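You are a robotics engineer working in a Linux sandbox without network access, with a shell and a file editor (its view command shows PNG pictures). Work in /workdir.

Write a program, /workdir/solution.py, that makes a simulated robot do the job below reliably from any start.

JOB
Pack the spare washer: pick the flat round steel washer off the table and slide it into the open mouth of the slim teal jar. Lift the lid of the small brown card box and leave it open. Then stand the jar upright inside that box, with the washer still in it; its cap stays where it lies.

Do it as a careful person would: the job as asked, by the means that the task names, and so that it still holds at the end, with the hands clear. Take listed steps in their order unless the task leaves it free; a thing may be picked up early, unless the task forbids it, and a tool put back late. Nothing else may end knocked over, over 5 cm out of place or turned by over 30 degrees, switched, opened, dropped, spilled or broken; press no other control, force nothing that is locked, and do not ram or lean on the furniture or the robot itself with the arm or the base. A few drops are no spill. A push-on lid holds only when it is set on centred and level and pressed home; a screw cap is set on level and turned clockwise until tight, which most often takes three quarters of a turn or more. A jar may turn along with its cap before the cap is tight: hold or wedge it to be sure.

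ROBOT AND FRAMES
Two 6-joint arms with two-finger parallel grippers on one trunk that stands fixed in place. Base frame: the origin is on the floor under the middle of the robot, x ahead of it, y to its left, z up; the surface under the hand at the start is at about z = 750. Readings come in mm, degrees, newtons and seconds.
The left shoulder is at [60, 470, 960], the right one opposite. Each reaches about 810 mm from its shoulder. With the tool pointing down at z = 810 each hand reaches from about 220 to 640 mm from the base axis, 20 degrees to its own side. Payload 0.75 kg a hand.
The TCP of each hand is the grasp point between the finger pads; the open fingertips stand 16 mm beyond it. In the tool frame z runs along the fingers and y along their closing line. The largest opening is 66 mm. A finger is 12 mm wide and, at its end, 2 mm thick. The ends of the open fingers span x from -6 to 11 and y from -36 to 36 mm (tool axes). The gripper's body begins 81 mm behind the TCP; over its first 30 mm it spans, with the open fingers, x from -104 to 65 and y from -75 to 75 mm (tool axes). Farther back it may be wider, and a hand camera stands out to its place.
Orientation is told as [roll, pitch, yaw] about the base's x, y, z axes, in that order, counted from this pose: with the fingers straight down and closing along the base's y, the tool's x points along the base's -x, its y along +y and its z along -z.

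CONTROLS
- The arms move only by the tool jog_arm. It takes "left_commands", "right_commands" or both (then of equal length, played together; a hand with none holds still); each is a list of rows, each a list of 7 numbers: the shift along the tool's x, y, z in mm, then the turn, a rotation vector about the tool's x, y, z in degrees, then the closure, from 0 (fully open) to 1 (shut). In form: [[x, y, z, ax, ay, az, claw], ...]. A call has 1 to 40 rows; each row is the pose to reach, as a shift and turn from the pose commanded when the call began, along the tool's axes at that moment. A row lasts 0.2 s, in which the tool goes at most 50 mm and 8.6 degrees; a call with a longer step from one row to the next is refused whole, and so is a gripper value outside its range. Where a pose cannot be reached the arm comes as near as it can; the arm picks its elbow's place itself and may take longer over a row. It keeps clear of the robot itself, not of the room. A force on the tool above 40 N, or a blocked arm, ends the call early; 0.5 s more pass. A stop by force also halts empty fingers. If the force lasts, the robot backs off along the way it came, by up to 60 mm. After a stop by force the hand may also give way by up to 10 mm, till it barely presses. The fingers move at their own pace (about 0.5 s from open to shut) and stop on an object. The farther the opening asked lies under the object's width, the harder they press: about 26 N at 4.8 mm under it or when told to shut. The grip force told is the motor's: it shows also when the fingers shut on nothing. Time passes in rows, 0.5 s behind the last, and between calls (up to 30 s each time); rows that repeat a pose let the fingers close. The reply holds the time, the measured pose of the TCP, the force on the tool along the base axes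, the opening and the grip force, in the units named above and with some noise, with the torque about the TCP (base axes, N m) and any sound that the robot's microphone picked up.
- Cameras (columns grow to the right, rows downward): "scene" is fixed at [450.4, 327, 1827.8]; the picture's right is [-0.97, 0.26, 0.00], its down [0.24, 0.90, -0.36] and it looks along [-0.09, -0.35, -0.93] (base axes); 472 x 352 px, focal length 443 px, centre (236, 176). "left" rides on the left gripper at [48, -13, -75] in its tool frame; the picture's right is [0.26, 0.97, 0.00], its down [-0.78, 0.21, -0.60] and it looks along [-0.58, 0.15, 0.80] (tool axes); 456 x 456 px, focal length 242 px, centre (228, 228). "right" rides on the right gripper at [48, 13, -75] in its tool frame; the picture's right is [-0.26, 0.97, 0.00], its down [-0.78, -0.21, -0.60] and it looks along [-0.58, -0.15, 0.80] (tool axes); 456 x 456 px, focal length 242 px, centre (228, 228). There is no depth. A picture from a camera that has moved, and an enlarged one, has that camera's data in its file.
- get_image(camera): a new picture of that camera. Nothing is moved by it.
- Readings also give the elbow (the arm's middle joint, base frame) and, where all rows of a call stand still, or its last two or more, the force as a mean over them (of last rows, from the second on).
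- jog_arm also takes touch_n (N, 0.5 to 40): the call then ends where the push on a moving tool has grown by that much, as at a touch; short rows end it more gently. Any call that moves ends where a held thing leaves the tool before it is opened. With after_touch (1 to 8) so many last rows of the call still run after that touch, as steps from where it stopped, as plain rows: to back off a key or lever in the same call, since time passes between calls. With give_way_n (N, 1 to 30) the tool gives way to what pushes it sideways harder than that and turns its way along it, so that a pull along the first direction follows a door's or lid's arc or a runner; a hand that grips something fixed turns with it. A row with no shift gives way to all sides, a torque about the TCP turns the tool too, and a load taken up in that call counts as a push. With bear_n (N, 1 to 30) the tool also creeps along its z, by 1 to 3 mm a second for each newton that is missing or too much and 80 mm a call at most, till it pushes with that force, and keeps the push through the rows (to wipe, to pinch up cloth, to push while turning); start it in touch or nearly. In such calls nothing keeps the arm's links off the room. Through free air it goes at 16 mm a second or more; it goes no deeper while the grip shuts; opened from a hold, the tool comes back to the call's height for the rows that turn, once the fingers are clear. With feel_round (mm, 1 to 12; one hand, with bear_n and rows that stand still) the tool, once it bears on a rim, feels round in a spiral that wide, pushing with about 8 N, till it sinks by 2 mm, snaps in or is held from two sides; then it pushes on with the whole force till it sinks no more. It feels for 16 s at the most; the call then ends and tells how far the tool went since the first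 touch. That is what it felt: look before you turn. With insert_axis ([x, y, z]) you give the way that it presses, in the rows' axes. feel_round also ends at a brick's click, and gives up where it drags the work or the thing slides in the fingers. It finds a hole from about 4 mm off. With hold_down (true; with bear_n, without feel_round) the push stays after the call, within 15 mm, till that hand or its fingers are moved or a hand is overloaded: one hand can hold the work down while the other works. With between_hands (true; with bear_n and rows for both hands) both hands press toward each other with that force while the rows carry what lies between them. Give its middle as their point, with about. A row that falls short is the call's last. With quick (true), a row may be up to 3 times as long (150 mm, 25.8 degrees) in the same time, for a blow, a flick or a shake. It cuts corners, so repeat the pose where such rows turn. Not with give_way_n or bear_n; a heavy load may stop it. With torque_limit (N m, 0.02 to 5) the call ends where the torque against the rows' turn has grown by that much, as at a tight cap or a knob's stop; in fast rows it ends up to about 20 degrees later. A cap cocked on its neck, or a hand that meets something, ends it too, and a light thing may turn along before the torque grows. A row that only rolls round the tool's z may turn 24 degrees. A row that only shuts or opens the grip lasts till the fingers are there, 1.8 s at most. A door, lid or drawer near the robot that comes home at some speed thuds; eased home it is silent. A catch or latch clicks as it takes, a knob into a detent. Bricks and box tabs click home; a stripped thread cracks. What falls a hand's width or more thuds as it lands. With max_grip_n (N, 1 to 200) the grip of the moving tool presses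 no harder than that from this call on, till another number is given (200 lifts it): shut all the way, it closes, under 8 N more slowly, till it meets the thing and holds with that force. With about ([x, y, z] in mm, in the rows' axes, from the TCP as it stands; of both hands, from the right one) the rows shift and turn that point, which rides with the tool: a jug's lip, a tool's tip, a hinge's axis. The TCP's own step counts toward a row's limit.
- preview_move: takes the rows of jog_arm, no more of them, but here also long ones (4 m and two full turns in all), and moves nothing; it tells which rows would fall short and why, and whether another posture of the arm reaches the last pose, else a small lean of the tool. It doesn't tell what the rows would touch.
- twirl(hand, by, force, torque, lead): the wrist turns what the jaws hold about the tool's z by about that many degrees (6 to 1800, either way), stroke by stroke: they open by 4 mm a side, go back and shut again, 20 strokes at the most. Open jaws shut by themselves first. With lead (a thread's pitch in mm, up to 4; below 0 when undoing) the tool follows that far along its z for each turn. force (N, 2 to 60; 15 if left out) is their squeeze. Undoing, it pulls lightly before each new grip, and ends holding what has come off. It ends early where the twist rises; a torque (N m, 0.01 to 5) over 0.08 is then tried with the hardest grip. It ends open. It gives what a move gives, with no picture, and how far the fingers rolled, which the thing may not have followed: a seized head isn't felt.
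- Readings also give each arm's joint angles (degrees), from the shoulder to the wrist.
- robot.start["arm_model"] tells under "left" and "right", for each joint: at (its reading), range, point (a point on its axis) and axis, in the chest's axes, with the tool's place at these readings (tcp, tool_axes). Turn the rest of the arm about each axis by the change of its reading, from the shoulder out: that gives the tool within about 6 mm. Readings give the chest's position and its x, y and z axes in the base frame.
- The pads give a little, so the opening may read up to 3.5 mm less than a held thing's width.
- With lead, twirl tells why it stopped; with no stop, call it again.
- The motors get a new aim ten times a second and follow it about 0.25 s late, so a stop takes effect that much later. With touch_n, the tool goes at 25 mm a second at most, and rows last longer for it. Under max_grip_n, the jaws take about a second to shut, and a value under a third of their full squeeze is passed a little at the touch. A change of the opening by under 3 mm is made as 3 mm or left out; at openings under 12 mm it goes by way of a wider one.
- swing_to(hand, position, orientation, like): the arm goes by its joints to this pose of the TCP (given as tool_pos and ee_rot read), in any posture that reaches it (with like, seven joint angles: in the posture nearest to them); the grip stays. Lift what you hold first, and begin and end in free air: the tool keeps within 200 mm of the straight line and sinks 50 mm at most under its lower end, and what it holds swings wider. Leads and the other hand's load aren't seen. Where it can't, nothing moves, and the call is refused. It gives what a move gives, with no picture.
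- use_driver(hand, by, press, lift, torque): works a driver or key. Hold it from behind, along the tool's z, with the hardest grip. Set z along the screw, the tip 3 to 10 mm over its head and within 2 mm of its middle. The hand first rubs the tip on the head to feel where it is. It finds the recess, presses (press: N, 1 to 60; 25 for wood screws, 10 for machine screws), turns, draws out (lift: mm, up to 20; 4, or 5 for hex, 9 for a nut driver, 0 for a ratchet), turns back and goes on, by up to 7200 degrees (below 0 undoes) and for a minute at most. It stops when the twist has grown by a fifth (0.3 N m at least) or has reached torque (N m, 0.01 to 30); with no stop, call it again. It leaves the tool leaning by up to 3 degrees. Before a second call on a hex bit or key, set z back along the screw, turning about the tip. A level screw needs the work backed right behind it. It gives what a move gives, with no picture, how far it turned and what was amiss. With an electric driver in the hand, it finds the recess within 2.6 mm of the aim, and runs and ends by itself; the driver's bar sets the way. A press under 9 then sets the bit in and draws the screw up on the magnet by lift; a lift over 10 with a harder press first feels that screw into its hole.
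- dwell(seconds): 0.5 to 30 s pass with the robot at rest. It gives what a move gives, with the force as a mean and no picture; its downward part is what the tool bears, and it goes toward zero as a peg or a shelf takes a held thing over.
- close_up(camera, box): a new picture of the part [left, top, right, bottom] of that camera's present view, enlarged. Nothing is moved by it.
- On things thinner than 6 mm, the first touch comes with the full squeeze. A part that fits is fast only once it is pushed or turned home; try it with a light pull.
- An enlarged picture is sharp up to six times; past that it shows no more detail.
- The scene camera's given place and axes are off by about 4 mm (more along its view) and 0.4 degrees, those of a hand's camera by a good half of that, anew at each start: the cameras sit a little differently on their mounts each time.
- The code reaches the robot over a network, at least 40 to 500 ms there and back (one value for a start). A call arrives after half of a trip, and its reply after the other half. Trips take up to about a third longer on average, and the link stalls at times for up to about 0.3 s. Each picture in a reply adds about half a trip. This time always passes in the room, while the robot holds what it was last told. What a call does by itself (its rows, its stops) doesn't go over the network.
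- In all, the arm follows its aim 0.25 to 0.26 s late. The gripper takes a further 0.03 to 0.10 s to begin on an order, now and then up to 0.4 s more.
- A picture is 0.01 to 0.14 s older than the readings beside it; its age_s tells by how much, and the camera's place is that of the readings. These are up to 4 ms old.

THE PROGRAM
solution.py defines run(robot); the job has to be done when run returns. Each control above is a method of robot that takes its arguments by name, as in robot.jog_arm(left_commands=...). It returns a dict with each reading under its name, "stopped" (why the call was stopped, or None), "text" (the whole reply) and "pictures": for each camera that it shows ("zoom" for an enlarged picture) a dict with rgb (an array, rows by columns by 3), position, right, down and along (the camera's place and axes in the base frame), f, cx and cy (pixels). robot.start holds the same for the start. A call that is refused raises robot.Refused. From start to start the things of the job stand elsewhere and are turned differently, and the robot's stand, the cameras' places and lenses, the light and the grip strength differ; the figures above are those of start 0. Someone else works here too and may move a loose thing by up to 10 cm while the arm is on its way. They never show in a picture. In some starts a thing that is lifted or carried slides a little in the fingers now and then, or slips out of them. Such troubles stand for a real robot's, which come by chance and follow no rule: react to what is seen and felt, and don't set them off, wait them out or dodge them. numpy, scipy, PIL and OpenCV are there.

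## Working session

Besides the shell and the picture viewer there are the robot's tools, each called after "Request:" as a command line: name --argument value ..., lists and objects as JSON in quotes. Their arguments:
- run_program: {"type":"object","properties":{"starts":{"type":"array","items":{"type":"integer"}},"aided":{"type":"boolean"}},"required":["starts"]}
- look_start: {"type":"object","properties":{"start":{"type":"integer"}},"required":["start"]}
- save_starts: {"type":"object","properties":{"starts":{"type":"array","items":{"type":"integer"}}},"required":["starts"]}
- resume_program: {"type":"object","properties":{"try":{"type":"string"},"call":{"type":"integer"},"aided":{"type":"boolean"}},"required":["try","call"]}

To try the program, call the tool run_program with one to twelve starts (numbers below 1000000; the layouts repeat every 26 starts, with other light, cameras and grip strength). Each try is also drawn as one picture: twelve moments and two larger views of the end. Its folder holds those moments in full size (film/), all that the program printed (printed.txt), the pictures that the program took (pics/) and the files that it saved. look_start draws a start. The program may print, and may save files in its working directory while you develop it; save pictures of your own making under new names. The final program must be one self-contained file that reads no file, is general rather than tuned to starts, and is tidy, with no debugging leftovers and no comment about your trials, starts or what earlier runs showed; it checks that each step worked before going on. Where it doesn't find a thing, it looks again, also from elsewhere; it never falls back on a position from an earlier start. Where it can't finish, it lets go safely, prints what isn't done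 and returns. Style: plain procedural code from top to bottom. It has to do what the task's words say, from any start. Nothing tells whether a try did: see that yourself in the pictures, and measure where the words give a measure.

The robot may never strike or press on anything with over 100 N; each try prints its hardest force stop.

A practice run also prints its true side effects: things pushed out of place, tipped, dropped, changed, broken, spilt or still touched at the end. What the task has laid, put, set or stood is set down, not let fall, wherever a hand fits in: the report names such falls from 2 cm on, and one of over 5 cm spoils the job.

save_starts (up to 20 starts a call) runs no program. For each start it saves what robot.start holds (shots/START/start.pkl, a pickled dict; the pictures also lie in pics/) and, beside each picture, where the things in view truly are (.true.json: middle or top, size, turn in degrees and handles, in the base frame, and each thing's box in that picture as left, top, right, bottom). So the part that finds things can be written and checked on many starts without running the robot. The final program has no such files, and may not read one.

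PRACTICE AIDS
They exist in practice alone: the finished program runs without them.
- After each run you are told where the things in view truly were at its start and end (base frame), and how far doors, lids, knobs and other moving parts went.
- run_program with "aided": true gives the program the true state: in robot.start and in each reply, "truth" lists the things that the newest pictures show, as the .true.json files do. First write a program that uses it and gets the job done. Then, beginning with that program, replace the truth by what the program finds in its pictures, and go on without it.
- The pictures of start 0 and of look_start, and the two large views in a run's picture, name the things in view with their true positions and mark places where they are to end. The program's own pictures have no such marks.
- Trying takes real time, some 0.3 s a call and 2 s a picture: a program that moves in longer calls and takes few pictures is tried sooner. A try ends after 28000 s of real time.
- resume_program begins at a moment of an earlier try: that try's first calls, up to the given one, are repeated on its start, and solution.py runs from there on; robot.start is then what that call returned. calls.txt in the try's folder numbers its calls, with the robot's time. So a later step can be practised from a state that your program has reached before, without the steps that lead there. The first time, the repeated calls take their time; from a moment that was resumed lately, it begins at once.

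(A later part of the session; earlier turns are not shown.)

```bash
cd /workdir && ls && ls src dev runs | head -150 && cat dev/build.sh && wc -l src/* solution.py
```

```text
__pycache__
dev
pics
runs
shots
solution.py
src
src_bak1
src_bak2
src_bak3
src_bak4
src_bak5
start0
dev:
build.sh
col.py
core.py
d0.txt
d1.txt
dark.txt
dry.py
dry2.sh
dry3.py
dry4.py
e1.py
e2.py
e3.py
e4.py
e5.py
e6.py
ef.py
final_v1.py
fing.py
fing2.py
fing3.py
fing4.py
inside.pkl
jarprof.py
kin.py
lib0.py
lib1.py
list.py
m1.png
m2.png
m_start16.png
m_start2.png
m_start3.png
mont.py
moves.py
refit.py
slips.py
sub.py
t2.py
t_55.py
t_cal.py
t_cap.py
t_dark.py
t_edge.py
t_find.py
t_fric.py
t_fric2.py
t_geo.py
t_hook.py
t_in.py
t_in2.py
t_insp.py
t_insp2.py
t_lost.py
t_prof.py
t_prof2.py
t_prof3.py
t_re.py
t_stop.py
t_swell.py
t_top.py
t_v.py
truth.py
x1.py
x10.py
x10a.py
x10b.py
x11.py
x12.py
x13.py
x2.py
x3.py
x4.py
x5.py
x6.py
x7.py
x8.py
x9.py

runs:
003_start1
004_start1
004_start12
005_start16
005_start2
005_start3
006_start23
007_start23
007_start6
008_start10
009_start10
010_start6
011_start6
012_start10
012_start6
013_start3
013_start6
014_start3
014_start6
015_start10
015_start3
016_start10
017_start10
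018_start10
018_start12
018_start3
018_start4
019_start12
019_start3
019_start4
020_start12
021_start30
021_start34
021_start37
021_start38
021_start40
021_start45
022_start52
022_start53
022_start54
022_start56
022_start57
022_start59
022_start60
022_start61
022_start63
022_start65
022_start66
022_start67
023_start52
023_start57
024_start57
025_start57
026_start57
027_start57
028_start57
029_start57
030_start55
030_start58
030_start62
030_start64
030_start65
030_start66
030_start67
030_start68
030_start69
030_start70
030_start71
030_start72
#!/bin/bash
# build.sh [experiment.py] : development build;  build.sh final : clean build
cd /workdir
if [ "$1" = final ]; then cat src/[a-y]_*.py | grep -v '# DEV$' > solution.py
else cat src/[a-y]_*.py $1 src/z_dev.py > solution.py; fi
python3 -m py_compile solution.py
   126 src/a_head.py
   346 src/b_vision.py
   390 src/c_arm.py
   248 src/d_look.py
   129 src/e_washer.py
   157 src/f_lid.py
   298 src/g_jar.py
    63 src/h_run.py
    63 src/z_dev.py
  1820 solution.py
  3640 total
```

```bash
cd /workdir && cat src/a_head.py src/c_arm.py
```

```text
"""Pack the spare washer: washer into the jar, box lid up, jar into the box.

Lengths are in mm, angles in degrees.  A pose is a pair (position, rotation matrix);
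that of the box has the lid's angle as a third item.
The arms' readings are some degrees off, so every fine move follows a look with a hand
camera, in which the outline of a thing of known shape tells where the hand really is.
"""
from contextlib import suppress
from itertools import islice, product

import cv2
import numpy as np
from scipy.spatial.transform import Rotation

TABLE = 750.0
UP = np.array([0.0, 0.0, 1.0])
WORK_AREA = ((150.0, 850.0), (-480.0, 520.0))
CLUTTER_H = 120.0  # the height kept free for what stands to the left of the work area

# The things, each in a frame at the middle of its foot.  The box's front is its +x.
WASHER_R, WASHER_HOLE_R, WASHER_H = 12.0, 6.25, 2.5
JAR_R, JAR_H, FOOT_R, NECK_R, MOUTH_R = 32.0, 195.0, 31.0, 27.8, 26.4
SHOULDER_H, NECK_H, RIB_PITCH, RIB_DEPTH, FLOOR_R, FLOOR_H = 165.8, 179.4, 24.4, 1.35, 30.2, 4.0
BOX_X, BOX_Y, BOX_H, CARD = 36.0, 56.0, 50.0, 1.5
LID_LENGTH, LID_OPEN = 80.0, 130.0
CAP_R, CAP_H = 32.0, 20.0

# The open +y finger in the tool frame: the corners of its outline as its camera sees it.
FINGER_OUTLINE = np.array([[-21.8, 38.4, -44.2], [-1.6, 33.3, 16.0], [8.7, 33.4, 16.0], [14.2, 45.8, -11.7]])
FINGER_ROOT = np.array([[-27.0, 39.0, -62.0], [25.0, 39.0, -62.0], [24.0, 68.0, -62.0], [-20.0, 68.0, -62.0]])
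TIP_X, TIP_Z, FULL_OPENING = 3.5, 16.0, 66.0

# The arm: link lengths, and the ranges of waist, shoulder, elbow, forearm, wrist and roll.
SIDE = {"left": -1.0, "right": 1.0}
UPPER_ARM, ELBOW_OFFSET, FOREARM, WRIST_TO_TCP = 300.0, 59.55, 300.0, 199.8
JOINT_LOW = np.array([-175.0, -104.0, 2.0, -175.0, -105.0, -175.0])
JOINT_HIGH = np.array([175.0, 70.0, 178.0, 175.0, 126.0, 175.0])
PARKED = np.array([0.0, -20.0, 90.0, 0.0, 95.0, 0.0])
TOOL_DOWN = np.diag([-1.0, 1.0, -1.0])
MISS_WEIGHTS = np.array([1.0, 1.0, 0.4])


class Trouble(Exception):
    """A step that cannot be finished."""


class Slip(Trouble):
    """A held thing has left the fingers."""


# ---------------------------------------------------------------- geometry

def unit(v):
    return v / np.linalg.norm(v, axis=-1, keepdims=True)


def turn(vector):
    """The rotation matrix of a rotation vector."""
    return cv2.Rodrigues(np.radians(np.asarray(vector, float)))[0]


def turn_vector(rotation):
    return Rotation.from_matrix(rotation).as_rotvec(degrees=True)


def rot_x(angle):
    return turn([angle, 0, 0])


def rot_y(angle):
    return turn([0, angle, 0])


def rot_z(angle):
    return turn([0, 0, angle])


def heading(v):
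    return np.degrees(np.arctan2(v[1], v[0]))


def tilt_of(rotation):
    return np.degrees(np.arccos(np.clip(rotation[2, 2], -1, 1)))


def frame_along(direction):
    """Some rotation whose z axis has this direction."""
    across = unit(np.cross([0.3, 0.5, 0.8], direction))
    return np.stack([across, np.cross(unit(direction), across), unit(direction)], 1)


def placed(pose, points):
    """Points of a thing's own frame in the base frame."""
    return pose[0] + np.asarray(points, float) @ pose[1].T


def seen_from(pose, points):
    """Points of the base frame in a thing's own frame."""
    return (np.asarray(points, float) - pose[0]) @ pose[1]


def on_table(xy, yaw=0.0):
    return np.array([xy[0], xy[1], TABLE]), rot_z(yaw)


def circle(radius, z, angles):
    """Points of a level circle, and its tangents."""
    c, s = np.cos(np.radians(angles)), np.sin(np.radians(angles))
    return np.stack([radius * c, radius * s, z + 0 * c], 1), np.stack([-s, c, 0 * c], 1)


def block(x0, x1, y0, y1, z0, z1):
    return np.array([[x, y, z] for x in (x0, x1) for y in (y0, y1) for z in (z0, z1)], float)


def lid_point(along, across, above, angle):
    """A point of the lid, measured from its hinge, in the box's frame."""
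    return np.array([-BOX_X, 0.0, BOX_H]) + rot_y(-angle) @ [along, across, above]


def box_parts(lid_angle):
    """The corners of the box's body and of its lid."""
    lid = [lid_point(*corner, lid_angle) for corner in block(0, LID_LENGTH, -BOX_Y, BOX_Y, 0, CARD)]
    return [block(-BOX_X, BOX_X, -BOX_Y, BOX_Y, 0, BOX_H), np.array(lid)]


# ---------------------------------------------------------------- the arm's geometry

def shoulder_of(hand):
    return np.array([60.0, -470.0 * SIDE[hand], 960.0])


def arm_points(hand, joints):
    """The elbow, the wrist and the tool's pose at these joint angles."""
    waist, shoulder, elbow, forearm, wrist, roll = joints
    upper = rot_z(SIDE[hand] * waist) @ rot_y(shoulder)
    lower = upper @ rot_y(elbow)
    tool = lower @ rot_z(SIDE[hand] * forearm) @ rot_y(wrist) @ rot_z(SIDE[hand] * roll)
    at_elbow = shoulder_of(hand) + upper @ [ELBOW_OFFSET, 0, UPPER_ARM]
    at_wrist = at_elbow + FOREARM * lower[:, 2]
    return at_elbow, at_wrist, (at_wrist + WRIST_TO_TCP * tool[:, 2], tool)


def tool_at(hand, joints):
    return arm_points(hand, joints)[2]


def joints_for(hand, pose):
    """The joint angles for a tool pose, with the wrist bent downward; None if it is too far."""
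    to_wrist = pose[0] - WRIST_TO_TCP * pose[1][:, 2] - shoulder_of(hand)
    upper, crank = np.hypot(UPPER_ARM, ELBOW_OFFSET), np.arctan2(ELBOW_OFFSET, UPPER_ARM)
    cosine = (to_wrist @ to_wrist - upper ** 2 - FOREARM ** 2) / (2 * upper * FOREARM)
    if abs(cosine) > 1:
        return None
    bend = np.arccos(cosine)
    rise = np.arctan2(np.hypot(*to_wrist[:2]), to_wrist[2])
    shoulder = np.degrees(rise - np.arctan2(FOREARM * np.sin(bend), upper + FOREARM * cosine) - crank)
    elbow, waist = np.degrees(bend + crank), heading(to_wrist)
    rest = (rot_z(waist) @ rot_y(shoulder + elbow)).T @ pose[1]
    forearm, roll = heading(rest[:, 2]), heading([-rest[2, 0], rest[2, 1]])
    return np.array([SIDE[hand] * waist, shoulder, elbow, SIDE[hand] * forearm, tilt_of(rest), SIDE[hand] * roll])


def room_in(postures):
    """How well postures keep clear of the joints' ends, a stretched elbow and a straight wrist: 0 barely, 1.5 amply."""
    if any(joints is None for joints in postures):
        return -1.0
    joints = np.array(postures)
    _, _, elbow, forearm, wrist, _ = joints.T
    ends = np.minimum(joints - JOINT_LOW, JOINT_HIGH - joints).min(1)
    return np.min([ends / 8, (elbow - 17) / 28, (wrist - 4) / 10, (125 - abs(forearm)) / 20])


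def cheapest(options, *rooms):
    """The best of options that come as (cost, ...), where want of room by any of the measures in rooms costs too."""
    best, least = None, np.inf
    for cost, *option in sorted(options, key=lambda option: option[0]):
        if cost >= least:
            break
        room = 1.5
        for measure in rooms:
            room = min(room, measure(*option))
            if room < 0.3 or cost + 100 * (1.5 - room) ** 2 >= least:
                break
        else:
            best, least = option, cost + 100 * (1.5 - room) ** 2
            kept = room  # DEV
    best and print("chosen", [o for o in best if np.ndim(o) == 0], round(kept, 2))  # DEV
    return best


def strain(joints):
    """How far a posture is from an easy one."""
    return np.linalg.norm((joints - [0.0, 0.0, 90.0, 0.0, 60.0, 0.0]) * [0.2, 0.0, 0.5, 1.0, 0.5, 0.7])


def motor_lead(hand, joints, directions):
    """How far each motor's aim has to lead the joint for it to come to rest there."""
    _, wrist, (tcp, _) = arm_points(hand, joints)
    lever = np.linalg.norm((0.75 * wrist + 0.25 * tcp - shoulder_of(hand))[:2])
    rising = np.array([0.17, -0.15, 0.0, 0.12, 0.23, 0.2])
    falling = np.array([-0.17, -0.1 - 0.0053 * lever, -0.62, -0.08, -0.28, -0.2])
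    return (rising + falling) / 2 + directions * (rising - falling) / 2


def hand_down(yaw, pitch=0.0):
    """Fingers down and closing level, then swung by pitch toward the heading yaw."""
    return rot_z(yaw) @ rot_y(-pitch) @ TOOL_DOWN


def arm_balls(hand, pose, opening=FULL_OPENING, joints=None):
    """Balls (x, y, z, radius) that cover the hand and the forearm."""
    half = opening / 2
    balls = [[-68, 0, -104, 42], [42, 0, -88, 26], [0, 0, -110, 48], [0, 0, -155, 48], [0, 0, -200, 45]]
    for side in (-1, 1):
        balls += [[3, side * (half + 3), 10, 7], [2, side * (half + 7), -6, 11], [0, side * (half + 12), -26, 18],
                  [0, side * (half + 18), -58, 27], [-15, side * 52, -98, 28], [15, side * 52, -98, 28]]
    balls = np.array(balls, float)
    balls[:, :3] = placed(pose, balls[:, :3])
    if joints is not None:
        elbow, wrist, _ = arm_points(hand, joints)
        balls = np.vstack([balls, [[*(wrist + share * (elbow - wrist)), 42] for share in (0.2, 0.4, 0.6, 0.8, 1.0)]])
    return balls


def gap_to_jar(balls, jar):
    local = seen_from(jar, balls[:, :3])
    radial = np.hypot(local[:, 0], local[:, 1]) - JAR_R
    axial = abs(local[:, 2] - JAR_H / 2) - JAR_H / 2
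    outside = np.hypot(np.maximum(radial, 0), np.maximum(axial, 0))
    return (outside + np.minimum(np.maximum(radial, axial), 0) - balls[:, 3]).min()


def gap_to_box(balls, box):
    hinge = placed(box, [-BOX_X, 0, BOX_H]), box[1] @ rot_y(-box[2])
    gaps = []
    for pose, middle, half in ((box, [0, 0, BOX_H / 2], [BOX_X, BOX_Y, BOX_H / 2]),
                               (hinge, [LID_LENGTH / 2, 0, 0], [LID_LENGTH / 2, BOX_Y, CARD])):
        beyond = np.maximum(abs(seen_from(pose, balls[:, :3]) - middle) - half, 0)
        gaps.append((np.linalg.norm(beyond, axis=1) - balls[:, 3]).min())
    return min(gaps)


def gap_to_balls(balls, others):
    apart = np.linalg.norm(balls[:, None, :3] - others[None, :, :3], axis=-1)
    return (apart - balls[:, None, 3] - others[None, :, 3]).min()


# ---------------------------------------------------------------- moving an arm
# The state is one dict: the robot, its last readings, what is known of the things, and for
# each hand its motors' aim, its camera's mount and the error of its readings.

def other(hand):
    return "left" if hand == "right" else "right"


def read_pose(state, hand):
    readings = state["readings"]
    rotation = Rotation.from_euler("xyz", readings[hand + "_ee_rot"], degrees=True).as_matrix() @ TOOL_DOWN
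    return np.array(readings[hand + "_tool_pos"], float), rotation


def read_joints(state, hand):
    told = np.delete(np.array(state["readings"][hand + "_joint angles"], float), 2)
    finer = joints_for(hand, read_pose(state, hand))
    return finer if finer is not None and abs(finer - told).max() < 0.4 else told


def opening_of(state, hand):
    return state["readings"][hand + "_opening"]


def hand_pose(state, hand):
    """Where the tool really is, as far as the last look tells."""
    position, rotation = read_pose(state, hand)
    return position + state[hand]["shift"], state[hand]["twist"] @ rotation


def joints_to_reach(state, hand, pose):
    return joints_for(hand, (pose[0] - state[hand]["shift"], state[hand]["twist"].T @ pose[1]))


def postures_for(state, hand, poses):
    return [joints_to_reach(state, hand, pose) for pose in poses]


def pose_at_joints(state, hand, joints):
    position, rotation = tool_at(hand, joints)
    return position + state[hand]["shift"], state[hand]["twist"] @ rotation


def run_rows(state, hand, aims):
    """Sends motor aims as the rows of one call."""
    arm = state[hand]
    origin = tool_at(hand, arm["aim"])
    rows = []
    for aim in aims:
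        position, rotation = tool_at(hand, aim)
        row = [*seen_from(origin, position), *turn_vector(origin[1].T @ rotation), arm["claw"]]
        rows.append([float(value) for value in row])
    state["readings"] = state["robot"].jog_arm(**{hand + "_commands": rows})
    arm["aim"] = aims[-1]
    if state["readings"]["stopped"]:
        joints = read_joints(state, hand)
        arm["aim"], arm["directions"] = joints + 0.6 * motor_lead(hand, joints, 0), np.zeros(6)
        if "left the tool" in state["readings"]["stopped"]:
            raise Slip("what the %s hand held has slipped out" % hand)
    return state["readings"]["stopped"]


def play(state, hand, postures, gently):
    """Goes through these postures, one a row, leading each motor by its friction.

    The shoulder overshoots if its lead changes sides at once, so gently takes some rows for that.
    """
    arm = state[hand]
    last, aims = read_joints(state, hand), [arm["aim"]]
    for joints in postures:
        old_lead = motor_lead(hand, last, arm["directions"])
        arm["directions"] = np.clip(arm["directions"] + (joints - last) / 0.06, -1, 1)
        lead = motor_lead(hand, joints, arm["directions"])
        if gently and abs(lead - old_lead)[1] > 0.4:
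            aims += [last + lead + (old_lead - lead) * 0.6 ** k for k in range(1, 7)]
        a, b = tool_at(hand, aims[-1]), tool_at(hand, joints + lead)
        count = 1 + int(max(np.linalg.norm(b[0] - a[0]) / 46, np.linalg.norm(turn_vector(a[1].T @ b[1])) / 8.2))
        aims += list(np.linspace(aims[-1], joints + lead, count + 1)[1:])
        last = joints
    stopped = None
    for first in range(1, len(aims), 40):
        stopped = stopped or run_rows(state, hand, aims[first:first + 40])
    joints = read_joints(state, hand)
    likely_aim = joints + motor_lead(hand, joints, arm["directions"])
    arm["aim"] = arm["aim"] + 0.7 * (abs(arm["directions"]) == 1) * (likely_aim - arm["aim"])
    return stopped


def follow(state, hand, postures, gently=True):
    """Plays postures; returns why the arm stopped, if it did.

    A stretched arm reads its own friction as a force, so there it takes the way up again after such a stop.
    """
    for _ in range(6):
        stopped = play(state, hand, postures, gently)
        joints = read_joints(state, hand)
        if not stopped or "force" not in stopped or joints[2] > 70:
            break
        postures = postures[np.argmin(np.linalg.norm(postures - joints, axis=1)):]
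    return stopped


def poses_between(start, end, speed):
    swing = turn_vector(end[1] @ start[1].T)
    count = 1 + int(max(np.linalg.norm(end[0] - start[0]), 5 * np.linalg.norm(swing)) / (0.2 * speed))
    return [(start[0] + share * (end[0] - start[0]), turn(share * swing) @ start[1])
            for share in np.arange(1, count + 1) / count]


def glide(state, hand, poses, speed=60.0):
    """Moves the tool in straight lines through these poses, at a speed in mm a second."""
    path = [hand_pose(state, hand)]
    for pose in poses:
        path += poses_between(path[-1], pose, speed)
    postures = postures_for(state, hand, path[1:])
    if room_in(postures) < 0:
        raise Trouble("the %s hand cannot reach there" % hand)
    return follow(state, hand, postures)


def touch_down(state, hand, poses, speed):
    """Goes through poses that lie a little beyond what the tool meets, then takes that push off again."""
    if not glide(state, hand, poses, speed):
        arm, joints = state[hand], read_joints(state, hand)
        short = joints_to_reach(state, hand, poses[-1]) - joints
        run_rows(state, hand, [arm["aim"] - 0.7 * short] * 2)
        arm["aim"] = joints + motor_lead(hand, joints, arm["directions"]) + 0.3 * short


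def nudge(state, hand, point, shift):
    """Shifts a point that rides with the tool by a few mm, sparing the joints with the most friction."""
    joints = read_joints(state, hand)
    ease = np.array([1.0, 0.0, 0.5, 1.0, 1.0, 0.3])
    slopes = np.array([placed(tool_at(hand, joints + step), point) - placed(tool_at(hand, joints), point)
                       for step in np.diag(ease) / 100]) * 100 * MISS_WEIGHTS
    step = ease * (slopes @ np.linalg.solve(slopes.T @ slopes + 0.3 * np.eye(3), shift * MISS_WEIGHTS))
    return follow(state, hand, [joints + share * step for share in (0.3, 0.7, 1.0)])


def miss_of(state, hand, pose, point=(0, 0, TIP_Z)):
    """By how much a point that rides with the tool misses its place in a pose; height counts less."""
    return np.linalg.norm((placed(pose, point) - placed(hand_pose(state, hand), point)) * MISS_WEIGHTS)


def settle(state, hand, pose, tolerance=2.0, speed=60.0, point=(0, 0, TIP_Z)):
    """Goes to a pose and corrects what the soft joints leave over, at a point that rides with the tool."""
    for _ in range(5):
        now = hand_pose(state, hand)
        shift = placed(pose, point) - placed(now, point)
        if np.linalg.norm(shift) > 6 or np.linalg.norm(turn_vector(pose[1] @ now[1].T)) > 1.8:
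            stopped = glide(state, hand, [pose], speed)
        elif miss_of(state, hand, pose, point) > tolerance:
            stopped = nudge(state, hand, point, shift)
        else:
            return
        print("      settle", hand, shift, "->", placed(pose, point) - placed(hand_pose(state, hand), point), turn_vector(pose[1] @ hand_pose(state, hand)[1].T))  # DEV
        if stopped:
            raise Trouble("the %s hand has met something" % hand)


def set_fingers(state, hand, opening):
    """Opens or shuts the fingers with the arm at rest, anew if a force halts them; returns their opening."""
    state[hand]["claw"] = float(np.clip(1 - opening / FULL_OPENING, 0, 1))
    for _ in range(3):
        if not run_rows(state, hand, [state[hand]["aim"]] * 5):
            break
    return opening_of(state, hand)


def shut_on(state, hand, width, thing):
    """Shuts the fingers and checks that they hold something of this width."""
    opening = set_fingers(state, hand, 0)
    print("shut on", thing, opening)  # DEV
    if abs(opening - width) > 6:
        set_fingers(state, hand, width + 18)
        raise Trouble("the fingers did not catch the %s" % thing)


def clearance(state, hand, joints, table=True):
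    """The least gap between an arm in this posture and the table, the things and the other arm."""
    balls = arm_balls(hand, pose_at_joints(state, hand, joints), opening_of(state, hand), joints)
    rest = arm_balls(other(hand), hand_pose(state, other(hand)), joints=read_joints(state, other(hand)))
    rest = np.vstack([rest, *state[other(hand)]["reserved"]])
    ground = np.where(balls[:, 1] + balls[:, 3] > WORK_AREA[1][1], TABLE + CLUTTER_H, TABLE if table else 0.0)
    gaps = [(balls[:, 2] - balls[:, 3] - ground).min(), gap_to_balls(balls, rest) - 20]
    gaps += [gap_to_balls(balls, np.array([[*cap, TABLE, np.hypot(CAP_R, CAP_H)]])) for cap in state["caps"]]
    if state["jar"] is not None:
        gaps.append(gap_to_jar(balls, state["jar"]))
    if state["box"] is not None:
        gaps.append(gap_to_box(balls, state["box"]))
    return min(gaps)


def postures_between(hand, start, end, speed):
    poses = [tool_at(hand, start + share * (end - start)) for share in np.linspace(0, 1, 7)]
    longest = max(max(np.linalg.norm(b[0] - a[0]), 5 * np.linalg.norm(turn_vector(a[1].T @ b[1])))
                  for a, b in zip(poses, poses[1:]))
    count = 1 + int(6 * longest / (0.2 * speed))
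    return [start + (end - start) * (k + 1) / count for k in range(count)]


def raised(hand, joints, height):
    """The posture with the shoulder drawn back till the fingers are at this height."""
    joints = joints.copy()
    while tool_at(hand, joints)[0][2] < height and joints[1] > -60:
        joints[1] -= 2.0
    return joints


def way_between(state, hand, start, goal, speed, wanted):
    """The gap and the postures of the lowest way that keeps a wanted gap, else of the clearest way."""
    best = -np.inf, []
    for height in (0, 900, 1030, 1100, 1200):
        stops = [start, raised(hand, start, height), raised(hand, goal, height), goal]
        legs = [(a, b) for a, b in zip(stops, stops[1:]) if (a != b).any()]
        path = [joints for a, b in legs for joints in postures_between(hand, a, b, speed)]
        gap = min([clearance(state, hand, joints) for joints in path], default=wanted)
        best = (gap, path) if gap > best[0] else best
        if gap >= wanted:
            break
    return best


def way_to(state, hand, goal, speed=180.0):
    """Postures that lead to a goal, over or round the things if the direct way is not clear; None if none is."""
    start = read_joints(state, hand)
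    wanted = min(45.0, clearance(state, hand, start) - 3, clearance(state, hand, goal) - 3)
    gap, path = way_between(state, hand, start, goal, speed, wanted)
    if gap < wanted:
        legs = (start, PARKED), (PARKED, goal)
        gaps, paths = zip(*(way_between(state, hand, a, b, speed, wanted) for a, b in legs))
        if min(gaps) > gap + 10 * (gap > 20):
            gap, path = min(gaps), paths[0] + paths[1]
    return path if gap >= min(wanted, 8.0) else None


def travel(state, hand, goal, speed=180.0):
    """Goes to a posture by the joints."""
    path = way_to(state, hand, goal, speed)
    if path is None:
        raise Trouble("the %s arm has no clear way" % hand)
    if path and follow(state, hand, path, gently=False):
        raise Trouble("the %s arm was stopped on its way" % hand)


def park(state, hand):
    """Takes an arm out of the scene camera's way: up and to its side, or with a load to where that came from."""
    goal = state[hand]["loaded_at"] if holds(state, hand) else PARKED
    if abs(read_joints(state, hand) - goal).max() > 15:
        travel(state, hand, goal)


def new_state(robot):
    state = {"robot": robot, "readings": robot.start, "washer": None, "jar": None, "box": None, "caps": [],
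             "held": None, "attempt": 0}
    for hand in SIDE:
        pose, camera = read_pose(state, hand), make_view(robot.start["pictures"][hand])
        joints = read_joints(state, hand)
        state[hand] = {"aim": joints + motor_lead(hand, joints, 0), "directions": np.zeros(6), "claw": 0.0,
                       "shift": np.zeros(3), "twist": np.eye(3), "calibrated": False, "reserved": [],
                       "camera": dict(camera, eye=seen_from(pose, camera["eye"]), axes=camera["axes"] @ pose[1])}
    state["scene"] = {"camera": make_view(robot.start["pictures"]["scene"])}
    return state


def holds(state, hand):
    """Whether the fingers are told to shut and stand apart on something."""
    return state[hand]["claw"] == 1.0 and opening_of(state, hand) > 12
```

```bash
cd /workdir && cat src/d_look.py src/e_washer.py src/h_run.py
```

```text
# ---------------------------------------------------------------- looking

OUTLINES = {"washer": washer_outline, "jar": jar_outline, "box": box_outline}
LEAST_SHARE = {"washer": 0.6, "jar": 0.5, "box": 0.6}
EDGE_REACH = {"washer": 3.0, "jar": 8.0, "box": 8.0}
FINDERS = {"washer": washer_places, "jar": jar_places, "box": box_places}


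def corners_of(thing, pose):
    """Points of the base frame whose hull covers a thing."""
    if thing == "box":
        return placed(pose, np.concatenate(box_parts(pose[2])))
    radius, height = (JAR_R, JAR_H) if thing == "jar" else (WASHER_R, WASHER_H)
    return placed(pose, np.concatenate([circle(radius, z, np.arange(0, 360, 20.0))[0] for z in (0.0, height)]))


def camera_now(state, name):
    """The whole view of a camera as it stands now, without a new picture."""
    camera = state[name]["camera"]
    if name == "scene":
        return camera
    pose = hand_pose(state, name)
    return dict(camera, eye=placed(pose, camera["eye"]), axes=camera["axes"] @ pose[1].T)


def finger_corners(opening):
    corners = np.vstack([FINGER_OUTLINE, FINGER_ROOT]) - [0, (FULL_OPENING - opening) / 2, 0]
    return [corners * [1, side, 1] for side in (-1, 1)]


def take_view(state, name, around=None, margin=0.0):
    """A new view from a camera, enlarged round some points if they are given."""
    camera = camera_now(state, name)
    size = np.array(camera["hidden"].shape[::-1], float)
    share = 1.0
    if around is not None:
        pixels = np.clip(project(camera, around), 0, size)
        pad = margin * camera["f"] / np.linalg.norm(np.mean(around, 0) - camera["eye"])
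        share = max(((np.ptp(pixels, axis=0) + 2 * pad) / size).max(), 1 / 6)
    if share > 0.9:
        picture = state["robot"].get_image(camera=name)["pictures"][name]
    else:
        middle = np.clip((pixels.min(0) + pixels.max(0)) / 2, share * size / 2, size - share * size / 2)
        frame = [int(round(value)) for value in (*(middle - share * size / 2), *(middle + share * size / 2))]
        picture = state["robot"].close_up(camera=name, box=frame)["pictures"]["zoom"]
    view = make_view(picture, camera["eye"], camera["axes"])
    if name != "scene":
        pose = hand_pose(state, name)
        for finger in finger_corners(opening_of(state, name)):
            hide(view, placed(pose, finger), int(1 + view["f"] / (100 if state[name]["calibrated"] else 20)))
        if holds(state, name):
            hide(view, placed(pose, circle(WASHER_R + 2, TIP_Z, np.arange(0, 360, 30.0))[0] + [TIP_X, 0, 0]))
    return view


def calibrate_camera(state, hand):
    """Finds a hand camera's true mount from the outline of the open fingers."""
    arm = state[hand]
    if arm["calibrated"] or opening_of(state, hand) < FULL_OPENING - 1:
        return
    camera = arm["camera"]
    view = make_view(state["robot"].get_image(camera=hand)["pictures"][hand], camera["eye"], camera["axes"])
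    fingers, share = align(view, finger_outline, (np.zeros(3), np.eye(3)), camera["eye"],
                           [3, 3, 3, 0.25, 0.25, 0.25], search=7, reach=3)
    if share > 0.85:
        arm["camera"] = dict(camera, eye=seen_from(fingers, camera["eye"]), axes=camera["axes"] @ fingers[1])
        arm["calibrated"] = True


def carried_over(pose, old, new):
    """A pose after the move that takes the pose old to the pose new."""
    return placed(new, seen_from(old, pose[0])), new[1] @ old[1].T @ pose[1], *pose[2:]


def correct_hand(state, hand, thing, seen):
    """Takes the difference between where a thing seems to be and where it is as the hand's error.

    What is too much for that is put down to the thing: it has been moved.
    """
    position, rotation = read_pose(state, hand)
    known, arm = state[thing], state[hand]
    true = carried_over(hand_pose(state, hand), seen, known)
    yaw = turn_vector(true[1] @ rotation.T)[2]
    moved = known[0], rot_z(np.clip(yaw, -7, 7) - yaw) @ known[1]
    shift = (carried_over(true, known, moved)[0] - position) * [1, 1, 0]
    moved = moved[0] - shift * max(0.0, 1 - 22 / max(np.linalg.norm(shift), 1)), moved[1], *seen[2:]
    true = carried_over(true, known, moved)
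    arm["shift"], arm["twist"], state[thing] = true[0] - position, true[1] @ rotation.T, moved
    print("        error", hand, thing, arm["shift"], turn_vector(arm["twist"]), "tool", rotation.T @ turn_vector(arm["twist"]), "d", round(np.linalg.norm(position - known[0])), read_joints(state, hand).round())  # DEV


def fix_on(state, hand, thing, first=False):
    """Corrects the hand's pose from a close view of a thing; returns that view."""
    calibrate_camera(state, hand)
    known, tcp = state[thing], hand_pose(state, hand)[0]
    doubt = (22 + 0.1 * np.linalg.norm(known[0] - tcp)) if first else 10.0
    view = take_view(state, hand, corners_of(thing, known), doubt)
    tilt = 3.0 if first else 1.5
    spread = [doubt / 2] * 3 + [tilt, tilt, tilt * (thing == "box"), 2.0 * (thing == "box" and known[2] > 0)]
    seen, share = align(view, OUTLINES[thing], known, tcp, spread, doubt, EDGE_REACH[thing])
    note(view, thing, known, seen, share, "fix " + hand)  # DEV
    if share < LEAST_SHARE[thing]:
        raise Trouble("the %s is not where it was seen" % thing)
    correct_hand(state, hand, thing, seen)
    return view


def settle_on(state, hand, thing, pose, tolerance=2.0, speed=60.0):
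    """Goes to a pose beside a thing and corrects it till a look confirms it."""
    start = state[thing]
    for _ in range(3):
        settle(state, hand, carried_over(pose, start, state[thing]), 0.7 * tolerance, speed)
        fix_on(state, hand, thing)
        miss = miss_of(state, hand, carried_over(pose, start, state[thing]))
        if miss < tolerance:
            break
    if miss > tolerance + 2.5:
        raise Trouble("the %s hand does not get to its place at the %s" % (hand, thing))


def posture_to_look(state, hand, eyes, target, sights=(2.0,), shown=None):
    """The easiest clear posture with the hand's camera at one of the eyes, which come as (cost, place).

    The target is seen ahead of the fingers (sight 2), between their tips (0) or further back.
    The points in shown have to be in the picture and clear of the fingers.
    The more attempts have failed, the less the costs count, so that the next look is from elsewhere.
    """
    camera, options = dict(state[hand]["camera"]), []
    camera["hidden"] = np.pad(camera["hidden"][15:-15, 15:-15], 15, constant_values=1)
    for finger in finger_corners(FULL_OPENING):
        hide(camera, finger, 6)
    dice = np.random.default_rng(state["attempt"])
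    eyes = [(cost + 8 * state["attempt"] * dice.random(), eye) for cost, eye in eyes]
    for sight in sights:
        line = frame_along(camera["axes"][2] + [0, 0, sight])
        for cost, eye in eyes:
            for spin in range(0, 360, 20):
                rotation = frame_along(target - eye) @ rot_z(spin) @ line.T
                pose = eye - rotation @ camera["eye"], rotation
                if shown is not None and not in_sight(camera, project(camera, seen_from(pose, shown))).all():
                    continue
                joints = joints_to_reach(state, hand, pose)
                if room_in([joints]) > 1:
                    options.append((cost + strain(joints) / 4, joints))
    ranked = (joints for _, joints in sorted(options, key=lambda option: option[0]))
    clear = (joints for joints in ranked if clearance(state, hand, joints) > 30)
    return next((joints for joints in islice(clear, 30) if way_to(state, hand, joints) is not None), None)


def go_to_look(state, hands, eyes, target, **options):
    """Takes the first of these hands that can get the view to its place; returns that hand."""
    for hand in hands:
        joints = posture_to_look(state, hand, eyes, target, **options)
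        if joints is not None:
            travel(state, hand, joints)
            return hand
        park(state, hand)
    raise Trouble("no camera can get a view")


def eye_at(target, azimuth, elevation, distance):
    return target + rot_z(azimuth) @ rot_y(-elevation) @ [distance, 0, 0]


# ---------------------------------------------------------------- searching

def likely_poses(state, thing, place):
    """Poses in which a thing may stand at a place, each with how unlikely it is after what was last seen."""
    if thing != "box":
        return [(on_table(place), 0.0)]
    if state["box"] is None:
        return [((*on_table(place, yaw), 0.0), 0.0) for yaw in range(0, 360, 20)]
    yaw, lid = heading(state["box"][1][:, 0]), state["box"][2]
    return [((*on_table(place, yaw + turned), angle), abs(turned) / 600 + 0.1 * (angle != lid))
            for turned in sorted(range(-160, 181, 20), key=abs) for angle in dict.fromkeys((lid, 0.0, 60.0, 120.0))]


def search_view(state, name, thing, least=0.6):
    """Looks for a thing anywhere in a camera's view and checks each likely place close up."""
    tilt, is_box = 0.4 if name == "scene" else 3.0, thing == "box"
    best, best_score = None, least
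    for place in FINDERS[thing](take_view(state, name)):
        guesses = likely_poses(state, thing, place)
        view = take_view(state, name, corners_of(thing, guesses[0][0]), 50 if is_box else 15)
        for guess, doubt in guesses:
            if 1 - doubt <= best_score:
                continue
            spread = [20, 20, 3 * tilt, tilt, tilt, 12, 8 * any(guess[2:])]
            pose, share = align(view, OUTLINES[thing], guess, guess[0], spread,
                                search=30 if is_box else 10, reach=EDGE_REACH[thing], tries=1)
            score = share - doubt - (hollow_doubt(view, pose) if is_box else 0)
            if score > best_score:
                best, best_score = (*on_table(pose[0], heading(pose[1][:, 0])), *guess[2:]), score
                kept = view, thing, guess, pose, share, "search " + name  # DEV
        if best_score > 0.75:
            break
    best and note(*kept)  # DEV
    return best


def free_hands(state):
    return [hand for hand in SIDE if not holds(state, hand)]


def find_from_above(state, thing):
    """Looks for a thing with the scene camera, if need be with the arms out of its way."""
    found = search_view(state, "scene", thing, 0.75)
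    if found is None:
        for hand in SIDE:
            park(state, hand)
        found = search_view(state, "scene", thing)
    if found is not None:
        state[thing] = found
    return found is not None


def find_with_hands(state, thing):
    """Looks over the table with the hands' cameras."""
    for x, y in ((330, -220), (560, -220), (400, 20), (620, 20), (360, 260), (600, 260)):
        target = np.array([x, y, TABLE])
        eyes = [(90 - elevation, eye_at(target, azimuth, elevation, 400))
                for elevation in (80, 65, 50) for azimuth in range(120, 241, 30)]
        try:
            hand = go_to_look(state, free_hands(state), eyes, target)
        except Trouble:
            continue
        found = search_view(state, hand, thing)
        park(state, hand)
        if found is not None:
            state[thing] = found
            return
    raise Trouble("the %s is nowhere to be seen" % thing)


def find(state, thing):
    if not find_from_above(state, thing):
        find_with_hands(state, thing)


def find_jar_and_cap(state):
    """Finds the jar, and whatever else may be its cap, which is only to be kept clear of."""
    find(state, "jar")
    view = take_view(state, "scene")
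    hide(view, corners_of("jar", state["jar"]))
    state["caps"] = cap_places(view)
    print("caps", state["caps"])  # DEV


# ---------------------------------------------------------------- the washer

def tips_at(point, rotation, tip_x=TIP_X):
    """The tool's pose with the middle between the fingertips at a point."""
    return point - rotation @ [tip_x, 0, TIP_Z], rotation


def plan_reach(state, hands, thing, heights, pitches):
    """The hand and its rotation that reach these heights over a thing's foot most steeply and keep clear."""
    point, others = state[thing][0], dict(state, **{thing: None})
    options = [(100 * hands.index(hand) + abs(swing) + 3 * pitch + abs(spin) / 3, hand,
                hand_down(heading(point - shoulder_of(hand)) + swing + spin, pitch))
               for hand in hands for swing in range(-60, 61, 20) for pitch in pitches
               for spin in ((0,) if pitch else range(-120, 121, 30))]

    def postures(hand, rotation):
        return postures_for(state, hand, [tips_at(point + height * UP, rotation) for height in heights])

    def room_to_things(hand, rotation):
        return min(clearance(others, hand, joints, table=False) for joints in postures(hand, rotation)) / 25

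    plan = cheapest(options, lambda *option: room_in(postures(*option)), room_to_things)
    if plan is None:
        raise Trouble("no hand can reach the %s" % thing)
    return plan


def rotation_at_mouth(state, hand):
    return plan_reach(state, [hand], "jar", JAR_H + np.array([60, 25, -5]), range(20, 86, 5))[1]


def plan_pinch(state):
    """The hand and its rotation at the washer.

    Where the hand has to lean far to reach the jar, it leans here too and so carries the washer
    fairly level, for a washer that drops on its edge rolls away.
    """
    heights = 110, 50, -4
    hand, rotation = plan_reach(state, ["right", "left"], "washer", heights, range(0, 51, 5))
    least_pitch = min(30, round(tilt_of(-rotation_at_mouth(state, hand))) - 30)
    if least_pitch > round(tilt_of(-rotation)):
        with suppress(Trouble):
            return plan_reach(state, [hand], "washer", heights, range(least_pitch, 51, 5))
    return hand, rotation


def pick_up_washer(state):
    """Pinches the washer by its rim, with the fingertips on the table."""
    hand, rotation = plan_pinch(state)
    print("pinch", hand, round(tilt_of(-rotation)), round(tilt_of(-rotation_at_mouth(state, hand))))  # DEV
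    low_corner = TIP_X + min(3.5, -20 * rotation[2, 0])

    def over(height):
        return tips_at(state["washer"][0] + height * UP, rotation, low_corner)

    travel(state, hand, joints_to_reach(state, hand, over(110)))
    fix_on(state, hand, "washer", first=True)
    settle(state, hand, over(50), 3.0)
    fix_on(state, hand, "washer")
    set_fingers(state, hand, 42)
    for _ in range(3):
        settle_on(state, hand, "washer", over(10), 2.0)
        touch_down(state, hand, [over(-4)], 20)
        fix_on(state, hand, "washer")
        miss = placed(hand_pose(state, hand), [low_corner, 0, TIP_Z]) - state["washer"][0]
        print("washer miss", miss @ rot_z(heading(rotation[:, 1]) - 90), state["readings"][hand + "_contact_force"])  # DEV
        if abs(miss @ np.cross(UP, rotation[:, 1])) < 2.0 and abs(miss @ rotation[:, 1]) < 6 and miss[2] < 2.0:
            break
    shut_on(state, hand, 2 * WASHER_R, "washer")
    state[hand]["loaded_at"] = joints_to_reach(state, hand, over(110))
    glide(state, hand, [over(110)])
    if not holds(state, hand):
        raise Slip("the washer slipped out of the fingers")


def lay_washer_back(state, hand):
    travel(state, hand, state[hand]["loaded_at"], 120)
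    position, rotation = hand_pose(state, hand)
    glide(state, hand, [(position - 110 * UP, rotation)], 30)
    set_fingers(state, hand, 42)


def slide_washer_in(state, hand):
    """Lowers the washer into the jar's mouth and lets it go there."""
    rotation = rotation_at_mouth(state, hand)

    def over(height):
        return tips_at(state["jar"][0] + (JAR_H + height) * UP, rotation)

    travel(state, hand, joints_to_reach(state, hand, over(60)), 120)
    fix_on(state, hand, "jar", first=True)
    settle_on(state, hand, "jar", over(25), 2.5)
    glide(state, hand, [over(np.interp(tilt_of(-rotation), [35, 85], [-4, 10]))], 30)
    if not holds(state, hand):
        raise Slip("the washer slipped out of the fingers")
    set_fingers(state, hand, 32)
    glide(state, hand, [over(60)])
    set_fingers(state, hand, FULL_OPENING)


def washer_in_jar(state):
    """Looks down into the jar."""
    mouth = state["jar"][0] + JAR_H * UP
    hand = go_to_look(state, ["right", "left"], [(0, mouth + 145 * UP)], mouth, sights=(2.0, 0.0, -0.5))
    fix_on(state, hand, "jar", first=True)
    position, rotation = hand_pose(state, hand)
    aside = (state["jar"][0] - camera_now(state, hand)["eye"]) * [1, 1, 0]
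    settle(state, hand, (position + aside, rotation))
    fix_on(state, hand, "jar")
    view = take_view(state, hand, placed(state["jar"], circle(JAR_R, 0.0, np.arange(0, 360, 45.0))[0]), 5)
    note(view, "jar", state["jar"], state["jar"], 0, "inside")  # DEV
    return washer_on_floor(view, state["jar"])


def put_washer_in_jar(state):
    find_jar_and_cap(state)
    if state["box"] is None:
        find(state, "box")
    if len(free_hands(state)) == 2:
        if not find_from_above(state, "washer"):
            if washer_in_jar(state):
                return
            find_with_hands(state, "washer")
        pick_up_washer(state)
    slide_washer_in(state, next(hand for hand in SIDE if holds(state, hand)))
    if not washer_in_jar(state):
        raise Trouble("the washer is not seen in the jar")


# ---------------------------------------------------------------- the job

def back_off(state):
    """Sets a held jar down and takes the empty hands up and out of the way, so that a step can begin."""
    for hand in SIDE:
        state[hand]["reserved"] = []
    if state["held"] is not None:
        with suppress(Trouble):
            park(state, other(state["held"]["hand"]))
        if holds(state, state["held"]["hand"]):
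            set_jar_down(state)
        else:
            state["jar"], state["held"] = on_table(jar_in_hand(state)[0]), None
    for hand in free_hands(state):
        joints = read_joints(state, hand)
        higher = raised(hand, joints, min(tool_at(hand, joints)[0][2] + 70, TABLE + JAR_H + 90))
        if higher[1] < joints[1]:
            follow(state, hand, postures_between(hand, joints, higher, 70))
        if state[hand]["claw"]:
            set_fingers(state, hand, FULL_OPENING)
    for hand in free_hands(state):
        park(state, hand)


def hands_clear(state):
    """Leaves both hands empty and away from the things."""
    for hand in SIDE:
        if holds(state, hand) and state["held"] is None:
            lay_washer_back(state, hand)
    back_off(state)


def accomplish(state, step):
    """Tries a step till its own check passes, and tells whether it did.

    It is given up after eight failures, among which a slip counts half.
    """
    failures = 0.0
    while failures < 8:
        state["attempt"] = int(failures)
        try:
            back_off(state)
            step(state)
            return True
        except (Trouble, state["robot"].Refused, ValueError, cv2.error) as trouble:
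            print("Trouble:", trouble)
            failures += 0.5 if isinstance(trouble, Slip) else 1.0
    return False


def run(robot):
    state = new_state(robot)
    for hand in SIDE:
        calibrate_camera(state, hand)
    undone = [(put_washer_in_jar, "putting the washer into the jar"), (open_lid, "opening the box's lid"),
              (stand_jar_in_box, "standing the jar in the box")]
    while undone and accomplish(state, undone[0][0]):
        undone.pop(0)
    if not accomplish(state, hands_clear):
        undone.append((hands_clear, "taking the hands clear"))
    print("Not done: " + "; ".join(words for _, words in undone) if undone else "The job is done.")
```

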